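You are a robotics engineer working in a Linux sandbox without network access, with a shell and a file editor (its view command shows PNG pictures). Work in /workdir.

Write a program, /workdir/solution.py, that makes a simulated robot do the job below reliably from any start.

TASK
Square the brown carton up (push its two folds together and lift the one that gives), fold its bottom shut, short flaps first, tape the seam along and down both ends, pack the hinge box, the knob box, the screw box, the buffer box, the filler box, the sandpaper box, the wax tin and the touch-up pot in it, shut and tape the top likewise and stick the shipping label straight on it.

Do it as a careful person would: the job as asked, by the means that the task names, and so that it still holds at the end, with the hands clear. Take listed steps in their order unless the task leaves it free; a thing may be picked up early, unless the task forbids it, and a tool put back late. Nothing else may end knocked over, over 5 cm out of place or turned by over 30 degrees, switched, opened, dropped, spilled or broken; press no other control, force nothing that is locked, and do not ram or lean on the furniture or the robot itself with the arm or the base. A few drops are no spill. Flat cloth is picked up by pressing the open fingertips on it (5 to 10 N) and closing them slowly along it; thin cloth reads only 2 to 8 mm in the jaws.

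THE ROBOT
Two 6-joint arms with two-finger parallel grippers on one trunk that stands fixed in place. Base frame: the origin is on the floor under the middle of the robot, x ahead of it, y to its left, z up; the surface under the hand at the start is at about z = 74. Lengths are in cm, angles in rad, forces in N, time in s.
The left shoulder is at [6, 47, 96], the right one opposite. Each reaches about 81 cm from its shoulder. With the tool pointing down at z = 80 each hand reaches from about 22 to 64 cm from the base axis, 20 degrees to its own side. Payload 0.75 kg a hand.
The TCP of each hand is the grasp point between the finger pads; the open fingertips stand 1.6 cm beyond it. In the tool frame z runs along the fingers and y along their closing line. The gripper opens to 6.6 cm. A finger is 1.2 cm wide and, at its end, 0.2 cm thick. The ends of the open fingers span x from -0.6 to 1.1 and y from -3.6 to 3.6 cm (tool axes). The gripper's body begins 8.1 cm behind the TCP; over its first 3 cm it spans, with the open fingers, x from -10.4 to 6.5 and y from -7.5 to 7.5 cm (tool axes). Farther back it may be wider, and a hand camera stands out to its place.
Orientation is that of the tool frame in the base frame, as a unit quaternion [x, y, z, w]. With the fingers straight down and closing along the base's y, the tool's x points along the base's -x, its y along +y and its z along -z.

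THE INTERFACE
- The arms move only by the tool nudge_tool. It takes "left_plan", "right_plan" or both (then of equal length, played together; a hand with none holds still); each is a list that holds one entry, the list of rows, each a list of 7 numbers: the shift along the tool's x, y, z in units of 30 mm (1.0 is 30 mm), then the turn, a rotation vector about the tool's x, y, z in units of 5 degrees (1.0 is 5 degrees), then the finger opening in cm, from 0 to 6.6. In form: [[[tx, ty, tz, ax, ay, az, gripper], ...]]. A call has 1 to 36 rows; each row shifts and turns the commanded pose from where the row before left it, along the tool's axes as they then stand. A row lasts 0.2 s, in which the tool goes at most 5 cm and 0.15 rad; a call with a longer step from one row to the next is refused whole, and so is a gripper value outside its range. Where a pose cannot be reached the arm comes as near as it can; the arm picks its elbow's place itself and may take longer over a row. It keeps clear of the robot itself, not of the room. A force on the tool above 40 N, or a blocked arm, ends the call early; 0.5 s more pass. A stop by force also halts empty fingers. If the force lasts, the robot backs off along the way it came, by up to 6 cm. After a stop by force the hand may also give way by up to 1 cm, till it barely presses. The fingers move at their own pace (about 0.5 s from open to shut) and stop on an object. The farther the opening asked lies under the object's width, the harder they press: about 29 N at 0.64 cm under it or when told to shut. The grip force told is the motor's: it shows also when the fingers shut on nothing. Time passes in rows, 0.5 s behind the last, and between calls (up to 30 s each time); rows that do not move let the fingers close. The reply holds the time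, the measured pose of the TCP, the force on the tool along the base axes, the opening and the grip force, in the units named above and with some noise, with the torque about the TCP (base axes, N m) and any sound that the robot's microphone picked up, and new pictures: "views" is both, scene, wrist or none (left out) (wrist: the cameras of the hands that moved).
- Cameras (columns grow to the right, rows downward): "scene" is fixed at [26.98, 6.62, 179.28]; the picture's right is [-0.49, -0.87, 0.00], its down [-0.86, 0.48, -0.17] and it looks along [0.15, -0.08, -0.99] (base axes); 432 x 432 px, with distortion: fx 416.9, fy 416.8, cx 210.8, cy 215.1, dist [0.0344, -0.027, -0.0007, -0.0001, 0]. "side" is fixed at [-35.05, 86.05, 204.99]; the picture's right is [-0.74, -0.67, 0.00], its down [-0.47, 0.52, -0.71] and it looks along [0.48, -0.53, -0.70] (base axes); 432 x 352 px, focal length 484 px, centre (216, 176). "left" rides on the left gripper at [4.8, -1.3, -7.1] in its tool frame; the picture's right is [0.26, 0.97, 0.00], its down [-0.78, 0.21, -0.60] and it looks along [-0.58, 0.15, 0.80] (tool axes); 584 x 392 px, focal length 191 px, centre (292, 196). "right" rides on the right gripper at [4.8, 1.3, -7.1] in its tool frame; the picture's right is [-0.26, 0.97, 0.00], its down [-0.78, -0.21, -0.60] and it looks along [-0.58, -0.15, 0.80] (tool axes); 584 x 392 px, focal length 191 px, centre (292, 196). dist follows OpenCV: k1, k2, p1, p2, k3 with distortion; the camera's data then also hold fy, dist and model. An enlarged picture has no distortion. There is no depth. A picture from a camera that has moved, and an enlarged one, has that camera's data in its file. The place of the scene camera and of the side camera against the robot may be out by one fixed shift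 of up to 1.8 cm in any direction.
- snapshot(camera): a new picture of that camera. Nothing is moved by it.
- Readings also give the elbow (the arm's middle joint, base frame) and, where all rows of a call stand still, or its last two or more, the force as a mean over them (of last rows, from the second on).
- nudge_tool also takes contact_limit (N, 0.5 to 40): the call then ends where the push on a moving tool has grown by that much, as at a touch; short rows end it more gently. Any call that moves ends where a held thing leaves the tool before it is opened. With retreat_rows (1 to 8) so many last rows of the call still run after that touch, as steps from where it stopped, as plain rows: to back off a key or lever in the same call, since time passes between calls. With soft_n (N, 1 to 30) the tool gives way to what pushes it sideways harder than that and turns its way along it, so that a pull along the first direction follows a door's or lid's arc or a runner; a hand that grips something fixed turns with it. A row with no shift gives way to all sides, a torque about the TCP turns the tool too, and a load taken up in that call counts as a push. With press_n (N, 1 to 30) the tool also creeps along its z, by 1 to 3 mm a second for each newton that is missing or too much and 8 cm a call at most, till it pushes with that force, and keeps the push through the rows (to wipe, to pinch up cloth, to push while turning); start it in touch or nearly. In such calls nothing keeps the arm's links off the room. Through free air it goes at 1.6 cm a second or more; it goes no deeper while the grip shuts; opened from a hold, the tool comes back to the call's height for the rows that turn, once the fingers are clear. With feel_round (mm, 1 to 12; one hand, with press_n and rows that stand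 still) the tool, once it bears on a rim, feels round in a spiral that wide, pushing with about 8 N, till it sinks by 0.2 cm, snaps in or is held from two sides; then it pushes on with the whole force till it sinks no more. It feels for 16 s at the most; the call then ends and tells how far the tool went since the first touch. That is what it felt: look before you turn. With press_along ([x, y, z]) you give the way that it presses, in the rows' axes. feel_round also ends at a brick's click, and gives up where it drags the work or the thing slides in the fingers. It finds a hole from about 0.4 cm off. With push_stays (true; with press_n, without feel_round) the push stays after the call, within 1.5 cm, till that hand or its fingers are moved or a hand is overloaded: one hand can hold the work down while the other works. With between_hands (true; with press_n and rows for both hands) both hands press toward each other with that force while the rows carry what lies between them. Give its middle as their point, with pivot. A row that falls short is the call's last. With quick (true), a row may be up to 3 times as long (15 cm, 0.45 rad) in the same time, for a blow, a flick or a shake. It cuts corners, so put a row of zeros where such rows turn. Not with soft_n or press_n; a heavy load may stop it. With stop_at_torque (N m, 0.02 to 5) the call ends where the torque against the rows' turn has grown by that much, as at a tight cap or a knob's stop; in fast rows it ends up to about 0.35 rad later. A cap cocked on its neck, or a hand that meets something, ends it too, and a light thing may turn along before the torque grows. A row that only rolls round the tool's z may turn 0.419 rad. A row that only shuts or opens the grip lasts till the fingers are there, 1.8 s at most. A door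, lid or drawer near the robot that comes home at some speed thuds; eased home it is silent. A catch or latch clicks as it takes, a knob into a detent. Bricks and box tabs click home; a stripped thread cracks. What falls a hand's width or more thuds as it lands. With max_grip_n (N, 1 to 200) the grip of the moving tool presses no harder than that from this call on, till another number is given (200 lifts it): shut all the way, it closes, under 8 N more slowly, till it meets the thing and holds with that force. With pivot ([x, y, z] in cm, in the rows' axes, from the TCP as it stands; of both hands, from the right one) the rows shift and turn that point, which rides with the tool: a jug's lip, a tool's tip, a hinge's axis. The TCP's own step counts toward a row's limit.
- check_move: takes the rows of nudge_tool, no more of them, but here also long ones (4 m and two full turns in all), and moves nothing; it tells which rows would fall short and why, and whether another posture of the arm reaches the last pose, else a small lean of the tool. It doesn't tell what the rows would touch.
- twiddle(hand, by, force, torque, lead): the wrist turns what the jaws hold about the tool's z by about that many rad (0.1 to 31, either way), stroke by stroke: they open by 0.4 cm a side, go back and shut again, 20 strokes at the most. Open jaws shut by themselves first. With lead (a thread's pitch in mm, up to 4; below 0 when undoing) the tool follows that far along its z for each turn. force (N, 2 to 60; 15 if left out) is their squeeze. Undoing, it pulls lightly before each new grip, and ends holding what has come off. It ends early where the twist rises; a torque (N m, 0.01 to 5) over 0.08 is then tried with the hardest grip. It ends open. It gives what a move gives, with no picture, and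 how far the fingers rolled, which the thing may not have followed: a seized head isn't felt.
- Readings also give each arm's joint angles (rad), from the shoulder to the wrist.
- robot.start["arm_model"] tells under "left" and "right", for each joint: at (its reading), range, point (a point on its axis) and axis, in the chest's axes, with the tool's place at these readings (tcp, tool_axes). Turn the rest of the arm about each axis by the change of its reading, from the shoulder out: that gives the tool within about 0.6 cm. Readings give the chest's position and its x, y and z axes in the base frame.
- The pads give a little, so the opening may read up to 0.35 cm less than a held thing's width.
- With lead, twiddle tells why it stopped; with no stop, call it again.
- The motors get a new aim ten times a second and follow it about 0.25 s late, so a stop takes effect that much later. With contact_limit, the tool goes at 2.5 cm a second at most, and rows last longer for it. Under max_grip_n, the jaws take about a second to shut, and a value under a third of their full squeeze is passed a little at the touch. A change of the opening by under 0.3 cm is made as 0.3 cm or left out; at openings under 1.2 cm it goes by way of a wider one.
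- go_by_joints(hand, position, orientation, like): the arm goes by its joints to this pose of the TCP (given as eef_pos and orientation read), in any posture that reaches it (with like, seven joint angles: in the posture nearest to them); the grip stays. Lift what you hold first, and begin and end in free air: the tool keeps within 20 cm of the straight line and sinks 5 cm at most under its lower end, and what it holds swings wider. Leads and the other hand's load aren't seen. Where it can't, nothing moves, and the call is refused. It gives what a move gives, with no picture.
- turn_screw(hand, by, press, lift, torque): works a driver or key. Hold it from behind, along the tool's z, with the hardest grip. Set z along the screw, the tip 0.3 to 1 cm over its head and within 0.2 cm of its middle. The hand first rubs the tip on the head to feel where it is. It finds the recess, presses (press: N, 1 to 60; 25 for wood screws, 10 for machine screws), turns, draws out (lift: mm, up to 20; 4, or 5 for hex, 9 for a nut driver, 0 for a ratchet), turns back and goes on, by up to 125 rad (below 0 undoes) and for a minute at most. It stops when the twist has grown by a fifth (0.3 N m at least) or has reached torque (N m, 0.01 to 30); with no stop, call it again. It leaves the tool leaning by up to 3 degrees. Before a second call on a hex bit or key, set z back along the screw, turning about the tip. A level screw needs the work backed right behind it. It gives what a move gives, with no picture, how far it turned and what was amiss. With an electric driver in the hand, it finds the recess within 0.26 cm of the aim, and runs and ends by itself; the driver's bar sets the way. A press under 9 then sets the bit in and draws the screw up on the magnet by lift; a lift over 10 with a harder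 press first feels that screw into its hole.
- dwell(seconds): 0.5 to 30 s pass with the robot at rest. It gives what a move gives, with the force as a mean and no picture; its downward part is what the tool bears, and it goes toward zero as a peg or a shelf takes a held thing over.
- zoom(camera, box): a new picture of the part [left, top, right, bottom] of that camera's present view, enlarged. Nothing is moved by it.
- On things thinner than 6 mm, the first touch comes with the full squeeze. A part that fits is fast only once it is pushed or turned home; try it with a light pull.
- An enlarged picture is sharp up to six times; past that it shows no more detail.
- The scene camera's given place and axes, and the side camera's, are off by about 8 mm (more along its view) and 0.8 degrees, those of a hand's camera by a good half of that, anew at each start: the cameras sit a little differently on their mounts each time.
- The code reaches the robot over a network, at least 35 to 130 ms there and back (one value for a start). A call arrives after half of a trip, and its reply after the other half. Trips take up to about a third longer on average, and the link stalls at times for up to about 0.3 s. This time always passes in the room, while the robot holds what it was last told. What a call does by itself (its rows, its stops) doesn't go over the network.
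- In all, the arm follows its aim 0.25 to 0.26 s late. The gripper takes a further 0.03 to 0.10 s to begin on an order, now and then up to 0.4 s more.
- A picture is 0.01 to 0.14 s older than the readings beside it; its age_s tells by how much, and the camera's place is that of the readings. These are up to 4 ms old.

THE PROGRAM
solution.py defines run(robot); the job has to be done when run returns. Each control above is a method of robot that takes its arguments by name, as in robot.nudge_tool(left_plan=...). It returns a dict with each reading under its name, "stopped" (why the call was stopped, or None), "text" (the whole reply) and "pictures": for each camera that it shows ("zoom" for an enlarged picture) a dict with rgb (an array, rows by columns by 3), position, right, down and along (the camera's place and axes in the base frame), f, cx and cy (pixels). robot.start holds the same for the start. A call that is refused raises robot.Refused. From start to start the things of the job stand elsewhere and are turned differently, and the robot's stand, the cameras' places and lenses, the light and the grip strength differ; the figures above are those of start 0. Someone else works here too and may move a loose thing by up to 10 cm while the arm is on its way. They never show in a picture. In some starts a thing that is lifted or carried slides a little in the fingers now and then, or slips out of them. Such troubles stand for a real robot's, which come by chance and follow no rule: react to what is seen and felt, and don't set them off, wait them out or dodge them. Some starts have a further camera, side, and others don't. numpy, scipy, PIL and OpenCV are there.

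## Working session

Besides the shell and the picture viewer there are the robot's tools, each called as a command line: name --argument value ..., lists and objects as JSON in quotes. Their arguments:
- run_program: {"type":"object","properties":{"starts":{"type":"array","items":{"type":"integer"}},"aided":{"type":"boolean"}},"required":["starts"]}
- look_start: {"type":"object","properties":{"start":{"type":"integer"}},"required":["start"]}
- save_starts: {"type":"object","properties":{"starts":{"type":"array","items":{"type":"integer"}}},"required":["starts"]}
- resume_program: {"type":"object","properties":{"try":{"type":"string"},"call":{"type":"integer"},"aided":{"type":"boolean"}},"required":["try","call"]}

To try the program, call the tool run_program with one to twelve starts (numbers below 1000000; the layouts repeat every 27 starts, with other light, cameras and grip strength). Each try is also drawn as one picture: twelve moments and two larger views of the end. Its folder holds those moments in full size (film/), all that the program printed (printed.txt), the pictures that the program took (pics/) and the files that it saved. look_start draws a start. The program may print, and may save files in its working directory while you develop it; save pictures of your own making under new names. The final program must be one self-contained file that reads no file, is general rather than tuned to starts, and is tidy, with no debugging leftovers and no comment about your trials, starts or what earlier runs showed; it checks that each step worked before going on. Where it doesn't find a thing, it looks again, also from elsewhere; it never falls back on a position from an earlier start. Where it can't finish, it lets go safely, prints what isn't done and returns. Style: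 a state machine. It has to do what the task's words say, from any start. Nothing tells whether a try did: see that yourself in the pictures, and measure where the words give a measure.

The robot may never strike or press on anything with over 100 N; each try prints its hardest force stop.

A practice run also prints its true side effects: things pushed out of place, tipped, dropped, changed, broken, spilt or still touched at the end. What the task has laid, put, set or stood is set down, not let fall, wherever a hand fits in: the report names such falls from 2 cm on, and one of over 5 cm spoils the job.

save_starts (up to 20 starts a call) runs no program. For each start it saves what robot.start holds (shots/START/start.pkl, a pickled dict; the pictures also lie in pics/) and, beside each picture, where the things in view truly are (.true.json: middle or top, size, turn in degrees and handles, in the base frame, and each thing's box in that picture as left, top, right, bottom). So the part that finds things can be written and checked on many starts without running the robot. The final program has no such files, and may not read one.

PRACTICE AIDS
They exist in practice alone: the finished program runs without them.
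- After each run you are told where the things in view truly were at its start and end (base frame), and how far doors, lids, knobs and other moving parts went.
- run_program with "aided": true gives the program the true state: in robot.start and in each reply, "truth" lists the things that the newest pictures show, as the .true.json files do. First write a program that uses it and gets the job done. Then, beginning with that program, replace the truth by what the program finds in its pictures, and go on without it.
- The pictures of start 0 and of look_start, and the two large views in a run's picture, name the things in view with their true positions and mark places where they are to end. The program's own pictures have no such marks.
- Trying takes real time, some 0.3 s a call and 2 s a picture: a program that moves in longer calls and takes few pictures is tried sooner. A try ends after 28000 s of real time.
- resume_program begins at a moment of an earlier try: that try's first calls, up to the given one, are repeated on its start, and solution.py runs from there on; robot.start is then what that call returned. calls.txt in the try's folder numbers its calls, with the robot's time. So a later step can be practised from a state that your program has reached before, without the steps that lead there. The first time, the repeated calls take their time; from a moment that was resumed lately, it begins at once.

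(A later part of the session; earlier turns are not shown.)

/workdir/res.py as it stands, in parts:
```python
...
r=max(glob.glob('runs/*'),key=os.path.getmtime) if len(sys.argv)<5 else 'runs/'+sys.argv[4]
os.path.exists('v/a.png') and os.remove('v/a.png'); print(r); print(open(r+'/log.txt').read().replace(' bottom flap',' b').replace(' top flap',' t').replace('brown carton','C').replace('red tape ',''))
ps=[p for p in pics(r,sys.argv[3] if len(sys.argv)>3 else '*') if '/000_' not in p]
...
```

View /workdir/v/a.png

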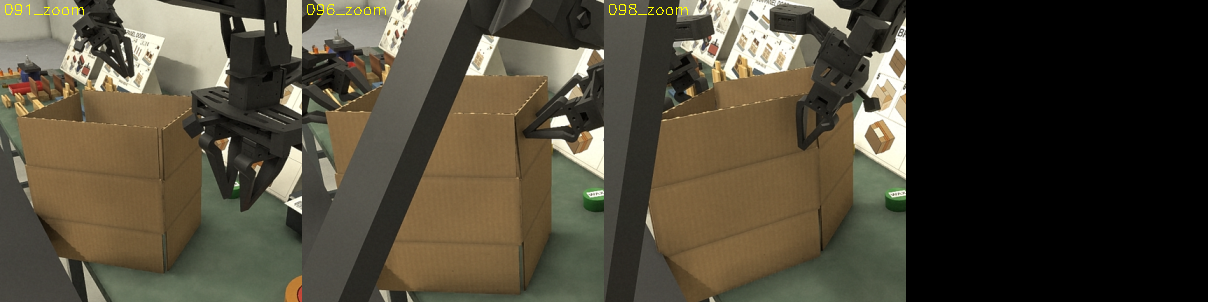

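```bash
cd /workdir && cut -c1-150 runs/016_start2/log.txt | sed 's/ bottom flap/ b/g; s/ top flap/ t/g' | tail -14; for r in 027 028 029 030 031 032 033 034; do echo == $r; awk '/ tip /{t=$2;next} /bottom flap/{l="";n=split($0,a,"|"); for(i=1;i<=n;i++) if(a[i]~/(left|right) bottom/){split(a[i],b," "); l=l" "substr(b[1],1,1) b[4]}; printf "%s:%s; ",t,l}' runs/${r}_start2/log.txt; echo; done
```

```text
series ['left wall'] 20.9:106 31.6:105 52.4:105
22 53.7  r tip [42.1 -21.1 96.7] err [0.1 0.2 0.1] F [7 6 1] g 0.00
series ['left wall'] 53.8:45 54.0:45 54.1:45 55.4:45 56.6:45 58.4:45 60.2:45 63.0:45 67.8:45 76.6:45 97.4:45
== 027
156.8: l36 r36; 159.1: l16 r15; 162.2: l75 r78; 165.2: l38 r39; 168.8: l38 r107; 171.6: l38 r56; 171.6: l38 r56; 171.6: sflap',; 
== 028
203.4: l110 r56; 227.2: l63 r55; 231.7: l63 r56; 231.7: l63 r56; 233.9: l63 r56; 233.9: l63 r56; 
== 029
209.4: l87 r93; 211.2: l91 r101; 214.4: l90 r101; 214.4: l90 r101; 217.9: l89 r101; 217.9: l89 r101; 220.9: l66 r86; 223.9: l66 r86; 223.9: l66 r86; 
== 030
210.5: l112 r99; 212.7: l108 r108; 216.1: l61 r109; 218.4: l60 r109; 220.6: l60 r109; 220.6: l60 r109; 220.6: l60 r109; 
== 031
159.0: l80 r92; 159.0: l81 r92; 162.4: l102 r94; 162.4: l101 r94; 165.2: l98 r99; 165.2: l98 r99; 168.1: l101 r82; 
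== 032

== 033
158.4: l108 r112; 160.8: l54 r57; 163.4: l109 r112; 165.8: l58 r60; 168.4: l110 r112; 170.9: l60 r62; 173.5: l119 r117; 206.7: l72 r71; 209.3: l120 r119; 273.0: l74 r72; 275.6: l120 r121; 400.5: l72 r73; 400.5: sflap',; 
== 034
157.3: l112 r111; 159.4: l64 r64; 162.0: l120 r122; 164.4: l66 r65; 167.0: l130 r133; 169.6: l70 r71; 169.6: sflap',; 
```

```bash
cd /workdir; ls; ls exp src; wc -l src/*.py exp/g.py; cat src/a_base.py
```

```text
__pycache__
ba.py
cal.py
dry.py
exp
geo.py
h1.py
lag.py
lag2.py
lag3.py
lay.py
lg.py
mk.sh
pics
rect.py
res.py
runs
shots
solution.py
src
start0
tools.py
v
exp:
e1.py
e10.py
e11.py
e12.py
e13.py
e14.py
e15.py
e16.py
e17.py
e18.py
e19.py
e2.py
e3.py
e4.py
e4b.py
e5.py
e6.py
e7.py
e7b.py
e8.py
e9.py
g.py

src:
a_base.py
b_shapes.py
dev.py
kin.py
x0.py
  376 src/a_base.py
   63 src/b_shapes.py
  116 src/dev.py
   38 src/kin.py
   31 src/x0.py
   51 exp/g.py
  675 total
"""Square up, tape, pack, seal and label the brown carton. Lengths in cm, base frame."""
import re

import cv2
import numpy as np
from scipy.ndimage import map_coordinates
from scipy.spatial.transform import Rotation

LEFT, RIGHT = "left", "right"
SIDE = {LEFT: -1, RIGHT: 1}
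TABLE = 74.0
TIP = 1.6
OPEN = 6.6


class Trouble(Exception):
    """A step that could not be done or did not work."""


# ---------------------------------------------------------------- geometry

def vec(*values):
    return np.array(values, float)


EX, EY, EZ = np.eye(3)


def unit(v):
    return np.asarray(v, float) / np.linalg.norm(v)


def turn(axis, degrees):
    return cv2.Rodrigues(unit(axis) * np.radians(degrees))[0]


def rx(degrees):
    c, s = np.cos(np.radians(degrees)), np.sin(np.radians(degrees))
    return np.array([[1, 0, 0], [0, c, -s], [0, s, c]])


def ry(degrees):
    c, s = np.cos(np.radians(degrees)), np.sin(np.radians(degrees))
    return np.array([[c, 0, s], [0, 1, 0], [-s, 0, c]])


def rz(degrees):
    c, s = np.cos(np.radians(degrees)), np.sin(np.radians(degrees))
    return np.array([[c, -s, 0], [s, c, 0], [0, 0, 1]])


def sind(degrees):
    return np.sin(np.radians(degrees))


def cosd(degrees):
    return np.cos(np.radians(degrees))


def heading(v):
    return np.degrees(np.arctan2(v[1], v[0]))


def wrap(degrees, period=360):
    return (degrees + period / 2) % period - period / 2


def rotvec(R):
    return Rotation.from_matrix(R).as_rotvec()


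def from_rotvec(v):
    return cv2.Rodrigues(np.array(v, float))[0]


def axes(z, x):
    """The rotation with this z axis whose x axis is nearest to x."""
    z = unit(z)
    x = unit(np.asarray(x, float) - z * np.dot(x, z))
    return np.c_[x, np.cross(z, x), z]


DOWN = axes(-EZ, -EX)


class Pose:
    def __init__(self, p=(0, 0, 0), R=np.eye(3)):
        self.p, self.R = np.array(p, float), np.array(R, float)

    def __matmul__(self, other):
        if isinstance(other, Pose):
            return Pose(self.p + self.R @ other.p, self.R @ other.R)
        return np.asarray(other, float) @ self.R.T + self.p

    def __add__(self, shift):
        return Pose(self.p + shift, self.R)

    def inv(self):
        return Pose(-self.R.T @ self.p, self.R.T)

    def ahead(self, cm):
        return self + self.R[:, 2] * cm

    def toward(self, other, part):
        return Pose(self.p + (other.p - self.p) * part, self.R @ from_rotvec(rotvec(self.R.T @ other.R) * part))

    def gap(self, other):
        """Distance in cm and angle in degrees to the other pose."""
        cosine = np.clip((np.trace(self.R.T @ other.R) - 1) / 2, -1, 1)
        return np.linalg.norm(self.p - other.p), np.degrees(np.arccos(cosine))


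def tip_at(point, R):
    """The tool pose that has its fingertips at the point."""
    return Pose(point, R).ahead(-TIP)


def on_table(x, y, yaw):
    return Pose((x, y, TABLE), rz(yaw))


# ---------------------------------------------------------------- kinematics (joint angles in degrees)

UPPER_ARM = vec(6, 0, 30)
FOREARM, HAND = 30.0, 20.0
JOINT_LOW = vec(-175, -104, 2, -175, -105, -175)
JOINT_HIGH = vec(175, 70, 178, 175, 126, 175)
FLANGE = np.array([[0, 0, 1], [0, 1, 0], [-1, 0, 0.0]])


def shoulder(hand):
    return vec(6, -47 * SIDE[hand], 96)


def chain(hand, q):
    """Elbow, wrist and tool pose at these joint angles."""
    s = SIDE[hand]
    upper = rz(s * q[0]) @ ry(q[1])
    fore = upper @ ry(q[2] - 90)
    elbow = shoulder(hand) + upper @ UPPER_ARM
    wrist = elbow + fore[:, 0] * FOREARM
    last = fore @ rx(s * q[3]) @ ry(q[4]) @ rx(s * q[5])
    return elbow, wrist, Pose(wrist + last[:, 0] * HAND, last @ FLANGE)


def forward(hand, q):
    return chain(hand, q)[2]


def postures(hand, pose):
    """Both wrist postures for a tool pose, and how many cm of stretch the arm has to spare."""
    s = SIDE[hand]
    w = pose.p - pose.R[:, 2] * HAND - shoulder(hand)
    d, upper = np.linalg.norm(w), np.linalg.norm(UPPER_ARM)
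    bend = np.arctan2(UPPER_ARM[0], UPPER_ARM[2])
    lift = np.arccos(np.clip((upper ** 2 + d * d - FOREARM ** 2) / (2 * upper * d), -1, 1))
    fold = np.arccos(np.clip((d * d - upper ** 2 - FOREARM ** 2) / (2 * upper * FOREARM), -1, 1))
    arm = np.degrees([s * np.arctan2(w[1], w[0]), np.arctan2(np.hypot(w[0], w[1]), w[2]) - lift - bend, fold + bend])
    M = (rz(s * arm[0]) @ ry(arm[1] + arm[2] - 90)).T @ pose.R @ FLANGE.T
    found = [np.r_[arm, np.degrees([s * np.arctan2(f * M[1, 0], -f * M[2, 0]), f * np.arccos(np.clip(M[0, 0], -1, 1)),
                                    s * np.arctan2(f * M[0, 1], f * M[0, 2])])] for f in (1, -1)]
    return found, upper + FOREARM - d


def inverse(hand, pose, near):
    """The joint angles for a tool pose that continue from `near`."""
    found = [near + wrap(q - near) for q in postures(hand, pose)[0]]
    return min(found, key=lambda q: np.abs(q - near).sum())


def slack(q):
    """Degrees left to the nearest joint limit, the stretched elbow counting as one."""
    return min((q - JOINT_LOW).min(), (JOINT_HIGH - q).min(), q[2] - 28)


def sag_and_friction(hand, q):
    """By how many degrees gravity pulls the joints off their command and friction holds them back."""
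    elbow, wrist, tool = chain(hand, q)
    outward = rz(SIDE[hand] * q[0])[:, 0]
    load = (0.5 * elbow + 0.6 * wrist + 0.3 * tool.p - 1.4 * shoulder(hand)) @ outward / 50
    return vec(0, 1.16 * load - 0.4, 0, 0, 0.1, 0), vec(0.15, 0.33 + 0.79 * abs(load), 0.55, 0.3, 0.3, 0.3)


# ---------------------------------------------------------------- motion

class Arm:
    """One arm: its calibration, where it is and what it has been told."""

    def __init__(self, hand, reading):
        self.hand = hand
        self.offsets = np.zeros(6)
        self.mount = Pose()
        self.way = np.zeros(6)
        self.bias = np.zeros(6)
        self.traits = np.tile(vec(0, 1), (6, 1))
        self.doubt = np.tile(np.diag([0.2, 0.3]) ** 2, (6, 1, 1))
        self.read(reading)
        self.grip = min(OPEN, self.opening)
        self.command = self.reported
        self.aim = self.joints.copy()

    def read(self, reading):
        name = self.hand + "_"
        self.joints = np.degrees(np.array(reading[name + "joint angles"])[[0, 1, 3, 4, 5, 6]])
        self.reported = Pose(reading[name + "eef_pos"], Rotation.from_quat(reading[name + "orientation"]).as_matrix())
        self.opening = reading[name + "opening"]
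        self.force = np.array(reading[name + "force"])

    @property
    def q(self):
        return self.joints + self.offsets

    @property
    def pose(self):
        """Where the tool truly is."""
        return forward(self.hand, self.q)

    @property
    def goal(self):
        """Where the tool was last sent."""
        return forward(self.hand, self.aim + self.offsets)

    @property
    def tip(self):
        return self.pose.ahead(TIP).p

    def lag(self, q):
        """How far the joints rest from their command, given the way they last moved."""
        sag, friction = sag_and_friction(self.hand, q)
        return sag + self.traits[:, 0] - self.way * friction * self.traits[:, 1]

    def learn(self):
        """After a move through free air: refines each joint's sag and friction."""
        friction = sag_and_friction(self.hand, self.joints)[1]
        for j, miss in enumerate(self.joints - self.aim + self.bias):
            if abs(self.way[j]) == 1 and abs(miss) < 1.3:
                row = vec(1, -self.way[j] * friction[j])
                gain = self.doubt[j] @ row / (row @ self.doubt[j] @ row + 0.25 ** 2)
                self.traits[j] += gain * miss
                self.doubt[j] += np.diag([0.04, 0.02]) ** 2 - np.outer(gain, row @ self.doubt[j])

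    def resting_command(self):
        """The command under which the arm would rest where it is."""
        return forward(self.hand, self.joints - self.lag(self.joints))

    def commands(self, path):
        """Tool commands that lead the joints along a path of true joint angles, in spite of friction."""
        poses = []
        for q in path:
            q = q - self.offsets
            self.way = np.clip(self.way + (q - self.aim) / 0.15, -1, 1)
            self.bias *= np.exp(-np.abs(q - self.aim).max() / 25)
            self.aim = q
            poses.append(forward(self.hand, q - self.lag(q) - self.bias))
        return poses


class Motion:
    """Moves one or both hands along paths of true tool poses."""

    def __init__(self, robot):
        self.robot = robot
        self.reply = robot.start
        self.arms = {hand: Arm(hand, robot.start) for hand in SIDE}

    def take(self, reply):
        self.reply = reply
        for arm in self.arms.values():
            arm.read(reply)
        return reply

    def play(self, commands, **options):
        """Sends tool commands row by row; returns why the robot stopped, or None."""
        rows = {hand: [] for hand in commands}
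        ends = {hand: [self.arms[hand].command] for hand in commands}
        for step in zip(*commands.values()):
            gaps = [ends[hand][-1].gap(pose) for hand, pose in zip(commands, step)]
            parts = int(max(max(cm / 4.8, angle / 8.3) for cm, angle in gaps)) + 1
            for hand, pose in zip(commands, step):
                first = ends[hand][-1]
                for k in range(1, parts + 1):
                    ends[hand].append(first.toward(pose, k / parts))
                    change = ends[hand][-2].inv() @ ends[hand][-1]
                    rows[hand].append([*(change.p / 3), *(np.degrees(rotvec(change.R)) / 5), self.arms[hand].grip])
        count = len(next(iter(rows.values())))
        size = -(-count // -(-count // 36))
        for first in range(0, count, size):
            plans = {hand + "_plan": [np.array(rows[hand][first:first + size]).tolist()] for hand in rows}
            reply = self.take(self.robot.nudge_tool(**plans, **options))
            short = re.search(r".*out of reach.*", reply["text"])
            stopped = reply["stopped"] or short and short.group()
            if stopped:
                self.resume(stopped, {hand: poses[first:first + size + 1] for hand, poses in ends.items()})
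                return stopped
        for hand in commands:
            self.arms[hand].command = ends[hand][-1]
        return None

    def resume(self, why, ends):
        """Finds where the commands stand after a stop."""
        row = re.search(r"row (\d+)", why)
        for hand, poses in ends.items():
            arm = self.arms[hand]
            k = min(int(row.group(1)), len(poses) - 1) if row else 0
            arm.command = arm.reported
            if "out of reach" in why:
                arm.command = arm.resting_command() if hand + " hand out of reach" in self.reply["text"] else poses[k]
            elif row and "row's line" in why:
                way = poses[k].p - poses[k - 1].p
                arm.command = poses[k]
                if np.linalg.norm(way) > 0.02:
                    arm.command = poses[k] + unit(way) * (unit(way) @ (arm.reported.p - poses[k].p))
            arm.aim = arm.joints.copy()

    def trace(self, paths, free=True, **options):
        """Follows paths of true joint angles, one row for each entry; `free` if nothing pushes back."""
        joints = np.stack([np.vstack([self.arms[hand].aim + self.arms[hand].offsets, path])
                           for hand, path in paths.items()])
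        parts = np.ceil(np.abs(np.diff(joints, axis=1)).max(axis=(0, 2)) / 11 + 1e-6).astype(int)
        stopped = self.play({hand: self.arms[hand].commands(
            [q for a, b, n in zip(path, path[1:], parts) for q in np.linspace(a, b, n + 1)[1:]])
            for hand, path in zip(paths, joints)}, **options)
        if free and not stopped:
            for hand in paths:
                self.arms[hand].learn()
        return stopped

    def move(self, speed=3.0, spin=7.0, **options):
        """Goes straight through the tool poses given as left= and right=, at `speed` cm a row."""
        legs = {hand: options.pop(hand) for hand in SIDE if hand in options}
        legs = {hand: [self.arms[hand].goal] + ([way] if isinstance(way, Pose) else list(way))
                for hand, way in legs.items()}
        paths = {hand: [self.arms[hand].aim + self.arms[hand].offsets] for hand in legs}
        for k in range(max(map(len, legs.values())) - 1):
            pairs = {hand: (way[min(k, len(way) - 1)], way[min(k + 1, len(way) - 1)]) for hand, way in legs.items()}
            gaps = [a.gap(b) for a, b in pairs.values()]
            count = max(1, int(np.ceil(max(max(cm / speed, angle / spin) for cm, angle in gaps) - 1e-3)))
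            for hand, (a, b) in pairs.items():
                for i in range(1, count + 1):
                    paths[hand].append(inverse(hand, a.toward(b, i / count), paths[hand][-1]))
        return self.trace({hand: path[1:] for hand, path in paths.items()}, **options)

    def swing(self, **options):
        """Goes by the joints to the true joint angles given as left= and right=."""
        goals = {hand: options.pop(hand) for hand in SIDE if hand in options}
        starts = {hand: self.arms[hand].aim + self.arms[hand].offsets for hand in goals}
        count = max(int(np.max(np.abs(goals[hand] - starts[hand]) / vec(4, 4, 5, 7, 7, 8))) + 1 for hand in goals)
        return self.trace({hand: np.linspace(starts[hand], goals[hand], count + 1)[1:] for hand in goals}, **options)

    def settle(self, *hands, within=0.25, tries=3):
        """In free air: takes out what is left between each tool and its goal."""
        for _ in range(tries):
            commands = {}
            for hand in hands:
                arm = self.arms[hand]
                cm, angle = arm.pose.gap(arm.goal)
                error = arm.joints - arm.aim
                if cm > 1.5 or angle > 3:
                    arm.command = arm.resting_command()
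                    arm.bias = np.zeros(6)
                elif cm > within or angle > 5 * within:
                    arm.bias = np.clip(arm.bias + 0.8 * error, -2, 2)
                else:
                    continue
                arm.way = np.where(np.abs(error) > 0.3, -0.8 * np.sign(error), arm.way)
                commands[hand] = arm.commands([arm.aim + arm.offsets] * 2)
            if not commands:
                return
            self.play(commands)

    def jaws(self, rows=3, **options):
        """Sets the finger openings given as left= and right=."""
        hands = [hand for hand in SIDE if hand in options]
        for hand in hands:
            self.arms[hand].grip = options.pop(hand)
        return self.play({hand: [self.arms[hand].command] * rows for hand in hands}, **options)
```

```bash
cd /workdir; cat src/b_shapes.py src/dev.py exp/g.py
```

```text
# ---------------------------------------------------------------- shapes

LONG, WIDE, HIGH, FLAP = 12.15, 8.65, 5.05, 8.5


class Block:
    """An upright or tilted box, for keeping clear of it."""

    def __init__(self, name, pose, half):
        self.name, self.pose, self.half = name, pose, np.array(half, float)

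    def distance(self, points):
        out = np.abs(self.pose.inv() @ points) - self.half
        return np.linalg.norm(np.maximum(out, 0), axis=-1) + np.minimum(out.max(axis=-1), 0)


def lofted(*sections):
    """Points on a body given by cross-sections (z, x low, x high, y low, y high)."""
    sections = np.array(sections, float)
    points = []
    for a, b in zip(sections, sections[1:]):
        for z, x0, x1, y0, y1 in np.linspace(a, b, int(np.abs(b - a).max() / 1.2) + 2):
            points += [(x, y, z) for x in np.linspace(x0, x1, int((x1 - x0) / 1.3) + 2)
                       for y in np.linspace(y0, y1, int((y1 - y0) / 1.3) + 2)]
    return np.unique(np.round(points, 2), axis=0)


FINGER = lofted((TIP, -0.4, 0.9, 0, 0.15), (-4, -2.4, 2.6, 0.45, 2.4), (-5.5, -2.9, 2.9, 0.55, 2.6), (-7.5, -2, 2, 0.7, 2.6))
BODY = {"rail": lofted((-7.5, -2, 2, -7.6, 7.6), (-10.3, -2.4, 2.4, -7.6, 7.6)),
        "wrist": lofted((-8.8, -3.9, 3.2, -2.2, 2.2), (-13.6, -3.9, 3, -2.5, 2.5), (-22, -3, 3, -3, 3)),
        "housing": lofted((-9.7, -10.4, -10, -2.3, 2.3), (-11.4, -11.4, -4, -2.3, 2.3),
                          (-12.3, -11.8, -4, -2.3, 2.3), (-14.2, -8.2, -4, -2.3, 2.3)),
        "camera": lofted((-7, 3, 6.1, -2.4, 2.4), (-9.2, 3, 6.1, -2.4, 2.4))}


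def fingers(opening):
    one = FINGER + EY * opening / 2
    return np.vstack([one, one * vec(1, -1, 1)])


def flap_pose(top, end, side, degrees):
    """Frame on the hinge of the flap at an end or a side (-1 or 1): z along the flap, x out of its outer face."""
    hinge = Pose(vec(side * WIDE, end * LONG, 0.3 * abs(side)), rz(heading((side, end))))
    return top @ hinge @ Pose(R=ry(-degrees))


def carton_blocks(top, short=(0, 0), long=(0, 0)):
    """Walls and upper flaps of the squared carton; `top` lies in its mouth with y along the seam."""
    blocks = []
    for (end, side), degrees in zip(((-1, 0), (1, 0), (0, -1), (0, 1)), (*short, *long)):
        width = LONG if side else WIDE - 0.4
        name = f"{'long' if side else 'short'} {end + side:+d}"
        blocks.append(Block("wall " + name, flap_pose(top, end, side, 0).ahead(-HIGH), (0.15, width, HIGH)))
        blocks.append(Block("flap " + name, flap_pose(top, end, side, degrees).ahead(FLAP / 2), (0.15, width, FLAP / 2)))
    return blocks


ROLLER, ROLLER_RADIUS = vec(14.1, -5.15, 0), 1.2
ROLL, ROLL_RADIUS = vec(3.85, 0.7, 0), 5.3
GUN = np.vstack([[ROLL + ROLL_RADIUS * rz(a)[:, 0] + z * EZ for a in range(0, 360, 12) for z in (-2.9, 0, 2.5)],
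                 [vec(x, -1.7 + y, z) for x in np.arange(-14.4, -1.5, 1.2) for y in (-1.1, 1.1) for z in (-1.7, 1.7)]])


# ---- development helpers
import pickle, time, os
import sys,types
_mod=types.ModuleType('devmod'); sys.modules['devmod']=_mod
for _k,_v in list(globals().items()):
    if isinstance(_v,type) and _v.__module__==__name__: _v.__module__='devmod'; setattr(_mod,_k,_v)
np.set_printoptions(precision=2,suppress=True,linewidth=200)
DRY=bool(os.environ.get('DRY'))
LOG=open('log.txt','w',buffering=1)
def say(*a): print(*a,file=LOG)
CAL={2:(vec(-0.74,-0.03,0.66,2.06,-1.1,0.43),vec(0.83,1.08,-0.31,-3.9,-0.82,3.78))}
class Rec:
    def __init__(s,robot):
        s.r=robot; s.start=robot.start; s.Refused=robot.Refused; s.n=0; s.truth={}; s.calls=[]; s.see(robot.start)
    def see(s,r):
        for t in r.get('truth') or []: s.truth[t['name']]=dict(t,n=s.n)
    def __getattr__(s,name):
        f=getattr(s.r,name)
        def g(**k):
            r=f(**k); s.n+=1; s.see(r); return r
        return g
def parts(arm):
    f=fingers(arm.grip); d=dict(BODY,finger=f[f[:,2]<-.5])
    if getattr(arm,'held',None) is not None: d['held']=arm.held
    return d
class DevMotion(Motion):
    world=None
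    def trace(s,paths,**o):
        w=[]
        for h,p in paths.items():
            p=np.array(p); sl=[slack(q) for q in p]; k=int(np.argmin(sl))
            if sl[k]<3 or p[:,2].max()>163: w.append('%s slack %.0f at %d/%d q=%s'%(h,sl[k],k,len(p),np.round(p[k])))
            if np.abs(p[:,4]).min()<12: w.append('%s singular %.0f'%(h,np.abs(p[:,4]).min()))
        if DRY:
            n=len(p); low={}
            for k in range(n):
                W=[Block('slab',Pose((0,0,70)),(15.5,70,13.5)),Block('table',Pose((70,0,70)),(48,100,4))]+(s.world(k/max(n-1,1)) if callable(s.world) else s.world or [])
                pts={}
                for h,a in s.arms.items():
                    P=forward(h,paths[h][k]) if h in paths else a.goal
                    pts[h]={nm:P@x for nm,x in parts(a).items()}
                    if h in paths:
                        for nm,x in pts[h].items():
                            for B in W:
                                d=B.distance(x).min()
                                if d<low.get((h,nm,B.name),(.6,))[0]: low[h,nm,B.name]=(d,k)
                from scipy.spatial import cKDTree
                for nm,x in pts[LEFT].items():
                    for n2,y in pts[RIGHT].items():
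                        if np.linalg.norm(x.mean(0)-y.mean(0))<25:
                            d=cKDTree(x).query(y)[0].min()
                            if d<low.get(('hands',nm,n2),(1.5,))[0]: low['hands',nm,n2]=(d,k)
            w+=['%s %s/%s %.1f at %d/%d'%(*key,*v,n) for key,v in low.items()]
        if w: say('  WARN','; '.join(w))
        return super().trace(paths,**o)
    def play(s,commands,**o):
        if DRY:
            for h in commands:
                a=s.arms[h]; a.joints=a.aim.copy(); a.command=commands[h][-1]; a.reported=forward(h,a.joints); a.opening=a.grip
            s.robot.n+=1; say(s.robot.n,*['%s tip %s q %s'%(h[0],np.round(s.arms[h].tip,1),np.round(s.arms[h].q).astype(int)) for h in commands]); return
        r=super().play(commands,**o)
        t=''
        for h in commands:
            a=s.arms[h]; t+=' %s tip %s err %s F %s g %.2f'%(h[0],np.round(a.tip,1),np.round(a.pose.p-a.goal.p,1),np.round(a.force).astype(int),a.opening)
            s.robot.calls.append(dict(n=s.robot.n,h=h,q=a.joints,qc=inverse(h,a.command,a.joints),aim=a.aim,way=a.way.copy(),F=a.force,g=a.opening,stop=r,bias=a.bias.copy()))
        extra=[l for l in s.reply['text'].split('\n') if not re.match(r'(left|right)_(eef_pos|orientation|force|wrist_torque|opening|gripper_force|joint angles|elbow):|chest|clock|stops so|(left|right) joints allow',l)]
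        say(s.robot.n,s.reply['clock'],re.sub(r'\[ +','[',re.sub(' +',' ',t)),*extra)
        s.dump()
        if r and 'row\'s line' not in r and getattr(s,'strict',True): raise Trouble(r)
        return r
    def dump(s):
        with open('state.pkl','ab') as f: pickle.dump((s.robot.n,{h:dict(vars(a)) for h,a in s.arms.items()},getattr(s,'extra',None)),f)
        pickle.dump(s.robot.calls,open('calls.pkl','wb'))
class _U(pickle.Unpickler):
    def find_class(s,m,n): return globals()[n] if n in globals() and not m.startswith('numpy') else super().find_class(m,n)
def restore(m,run,n):
    f=open('/workdir/runs/%s/state.pkl'%run,'rb'); best=None
    try:
        while 1:
            e=_U(f).load()
            if e[0]<=n: best=e
    except EOFError: pass
    for h,d in best[1].items(): vars(m.arms[h]).update(d)
    m.robot.n=n; m.extra=best[2]
def angles(m):
    t=m.robot.truth; n=m.robot.n
    say('   ',' | '.join('%s %.0f'%(k.replace('brown carton ',''),v['now']) for k,v in sorted(t.items()) if 'now' in v and v['n']==n),
        *['%s %s yaw %s tilt %s'%(k,t[k]['centre'],t[k]['yaw'],t[k]['tilt']) for k in('brown carton','red tape gun') if k in t and t[k]['n']==n])
def look(m,P=None,half=25,cam='scene'):
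    if DRY: return
    if cam=='side' and cam not in m.sc: return
    if P is None: r=m.robot.snapshot(camera=cam)
    else:
        sc=m.sc[cam]; q=np.array(P)-sc['position']; d=q@sc['along']; u=sc['cx']+sc['f']*(q@sc['right'])/d; v=sc['cy']+sc['f']*(q@sc['down'])/d; w=sc['f']*half/d
        H,W=sc['rgb'].shape[:2]; w=min(w,H/2); u=np.clip(u,w,W-w); v=np.clip(v,w,H-w)
        r=m.robot.zoom(camera=cam,box=[int(u-w),int(v-w),int(u+w),int(v+w)])
    angles(m); return r
def begin(robot,start,run=None,n=0):
    m=DevMotion(Rec(robot)); m.sc=pickle.load(open('/workdir/shots/%d/start.pkl'%start,'rb'))['pictures']
    if run:
        restore(m,run,n)
        if not DRY: m.take(robot.start) if 'clock' in robot.start else 0
    else:
        for h,o in zip((LEFT,RIGHT),CAL[start]): m.arms[h].offsets=o
    if DRY: robot.m=m
    return m,m.arms[LEFT],m.arms[RIGHT]
def series(m,key,waits,cam='scene'):
    if DRY: return
    out=[]; clock=m.reply['clock']
    for w in waits:
        if w: clock=m.robot.dwell(seconds=w)['clock']
        r=m.robot.snapshot(camera=cam); clock+=.13
        out.append('%.1f:'%clock+'/'.join('%.0f'%t['now'] for k in key for t in r['truth'] if t['name']=='brown carton '+k))
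    say('series',key,*out)
HOLD=Pose((-4.6,-1.7,-.7),axes((.78,0,-.625),(.6,0,.8)))
def gun(C,y,z,theta,x=0):
    """roller centre at (x,y,z) of C, handle theta from the vertical toward +y"""
    Rg=rx(-theta)@np.c_[-EZ,-EY,-EX]
    return C@Pose(vec(x,y,z)-Rg@ROLLER,Rg)@HOLD
def endtool(h,t): s=SIDE[h]; return axes((0,s*sind(t),-cosd(t)),(0,-s,0))
def carton(m,guess,side=1):
    if DRY: return guess
    t=m.robot.truth['brown carton']; R=rz(t['yaw']+90); R=R if R[:,0]@guess.R[:,0]>0 else R@rz(180)
    C=Pose(np.r_[(t['centre']+R[:,0]*8.6*side)[:2],guess.p[2]],R)
    say('   carton',C.p,heading(R[:,0])); return C
def truegun(m):
    G=m.arms[RIGHT].pose@HOLD.inv()
    if DRY: return G
    t=m.robot.truth['red tape gun']; d=unit(np.array(t['centre'])-t['handles'][0])
    z=unit(G.R[:,2]-d*(d@G.R[:,2])); return Pose(t['centre'],axes(z,turn(z,-10.36)@d))
def through(*ws): return {h:[w[h] for w in ws] for h in SIDE}
def shortflaps(m,C,hold=27):
    def short(h,a,off=0,roll=0):
        s=SIDE[h]; t=np.interp(a,[0,70,90,150,170],[65,30,30,10,6])
        return tip_at(flap_pose(C,-s,0,a)@vec(.3+off,0,4.5)+C.R[:,0]*roll,C.R@ry(-8*roll)@endtool(h,t)@rz(s*90*roll))
    def both(angs,**k): return {h:[short(h,a,**k) for a in angs] for h in SIDE}
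    for a in m.arms.values(): a.grip=6.4
    m.world=carton_blocks(C)
    m.swing(**{h:postures(h,short(h,0,off=3)+vec(0,0,7))[0][0] for h in SIDE})
    m.move(**both([0],off=3)); m.world=carton_blocks(C,(180,180))[4:]
    m.move(**both([0],off=-.5),speed=1,free=False)
    look(m,C.p,22)
    m.move(**both(range(20,81,10)),speed=1.2,free=False)
    look(m,C.p,22)
    for a in m.arms.values(): a.grip=0
    m.move(**through(*[{h:short(h,80,roll=r) for h in SIDE} for r in np.linspace(0,1,13)]),free=False)
    m.move(**both(range(80,161,10),roll=1),speed=1.5,free=False)
    look(m,C.p,22)
    if not DRY: m.robot.dwell(seconds=hold)
    m.move(**both(range(160,79,-10),roll=1),speed=1.5)
    m.move(**{h:a.goal+C.R@vec(0,-3*SIDE[h],9) for h,a in m.arms.items()})
def longflaps(m,C,hold=15):
    E={LEFT:1,RIGHT:-1}
    def long(h,b,off=0,r=6.8,y=0,up=0):
        s=SIDE[h]; e=E[h]; lean=np.interp(b,[0,60],[20,0])
        return tip_at(flap_pose(C,0,e,b)@vec(.8+off,0,r)+C.R@vec(0,-s*y,up),C.R@ry(e*lean)@endtool(h,42+b*.1))
    def both(*ks): return {h:[long(h,**k) for k in ks] for h in SIDE}
    m.world=carton_blocks(C,(90,90))
    m.move(**both(dict(b=0,off=2,up=7,y=6),dict(b=0,off=2)))
    m.world=lambda t:carton_blocks(C,(90,90),(90*t,90*t))
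    m.move(**both(*[dict(b=b) for b in range(0,91,10)]),speed=1.2,free=False)
    look(m,C.p,22)
    if not DRY: m.robot.dwell(seconds=hold)
    m.world=lambda t:carton_blocks(C,(90,90),(min(90,120-60*t),)*2)
    m.move(**both(*[dict(b=b) for b in range(90,39,-10)]+[dict(b=40,up=5,y=6)]),speed=2)
```

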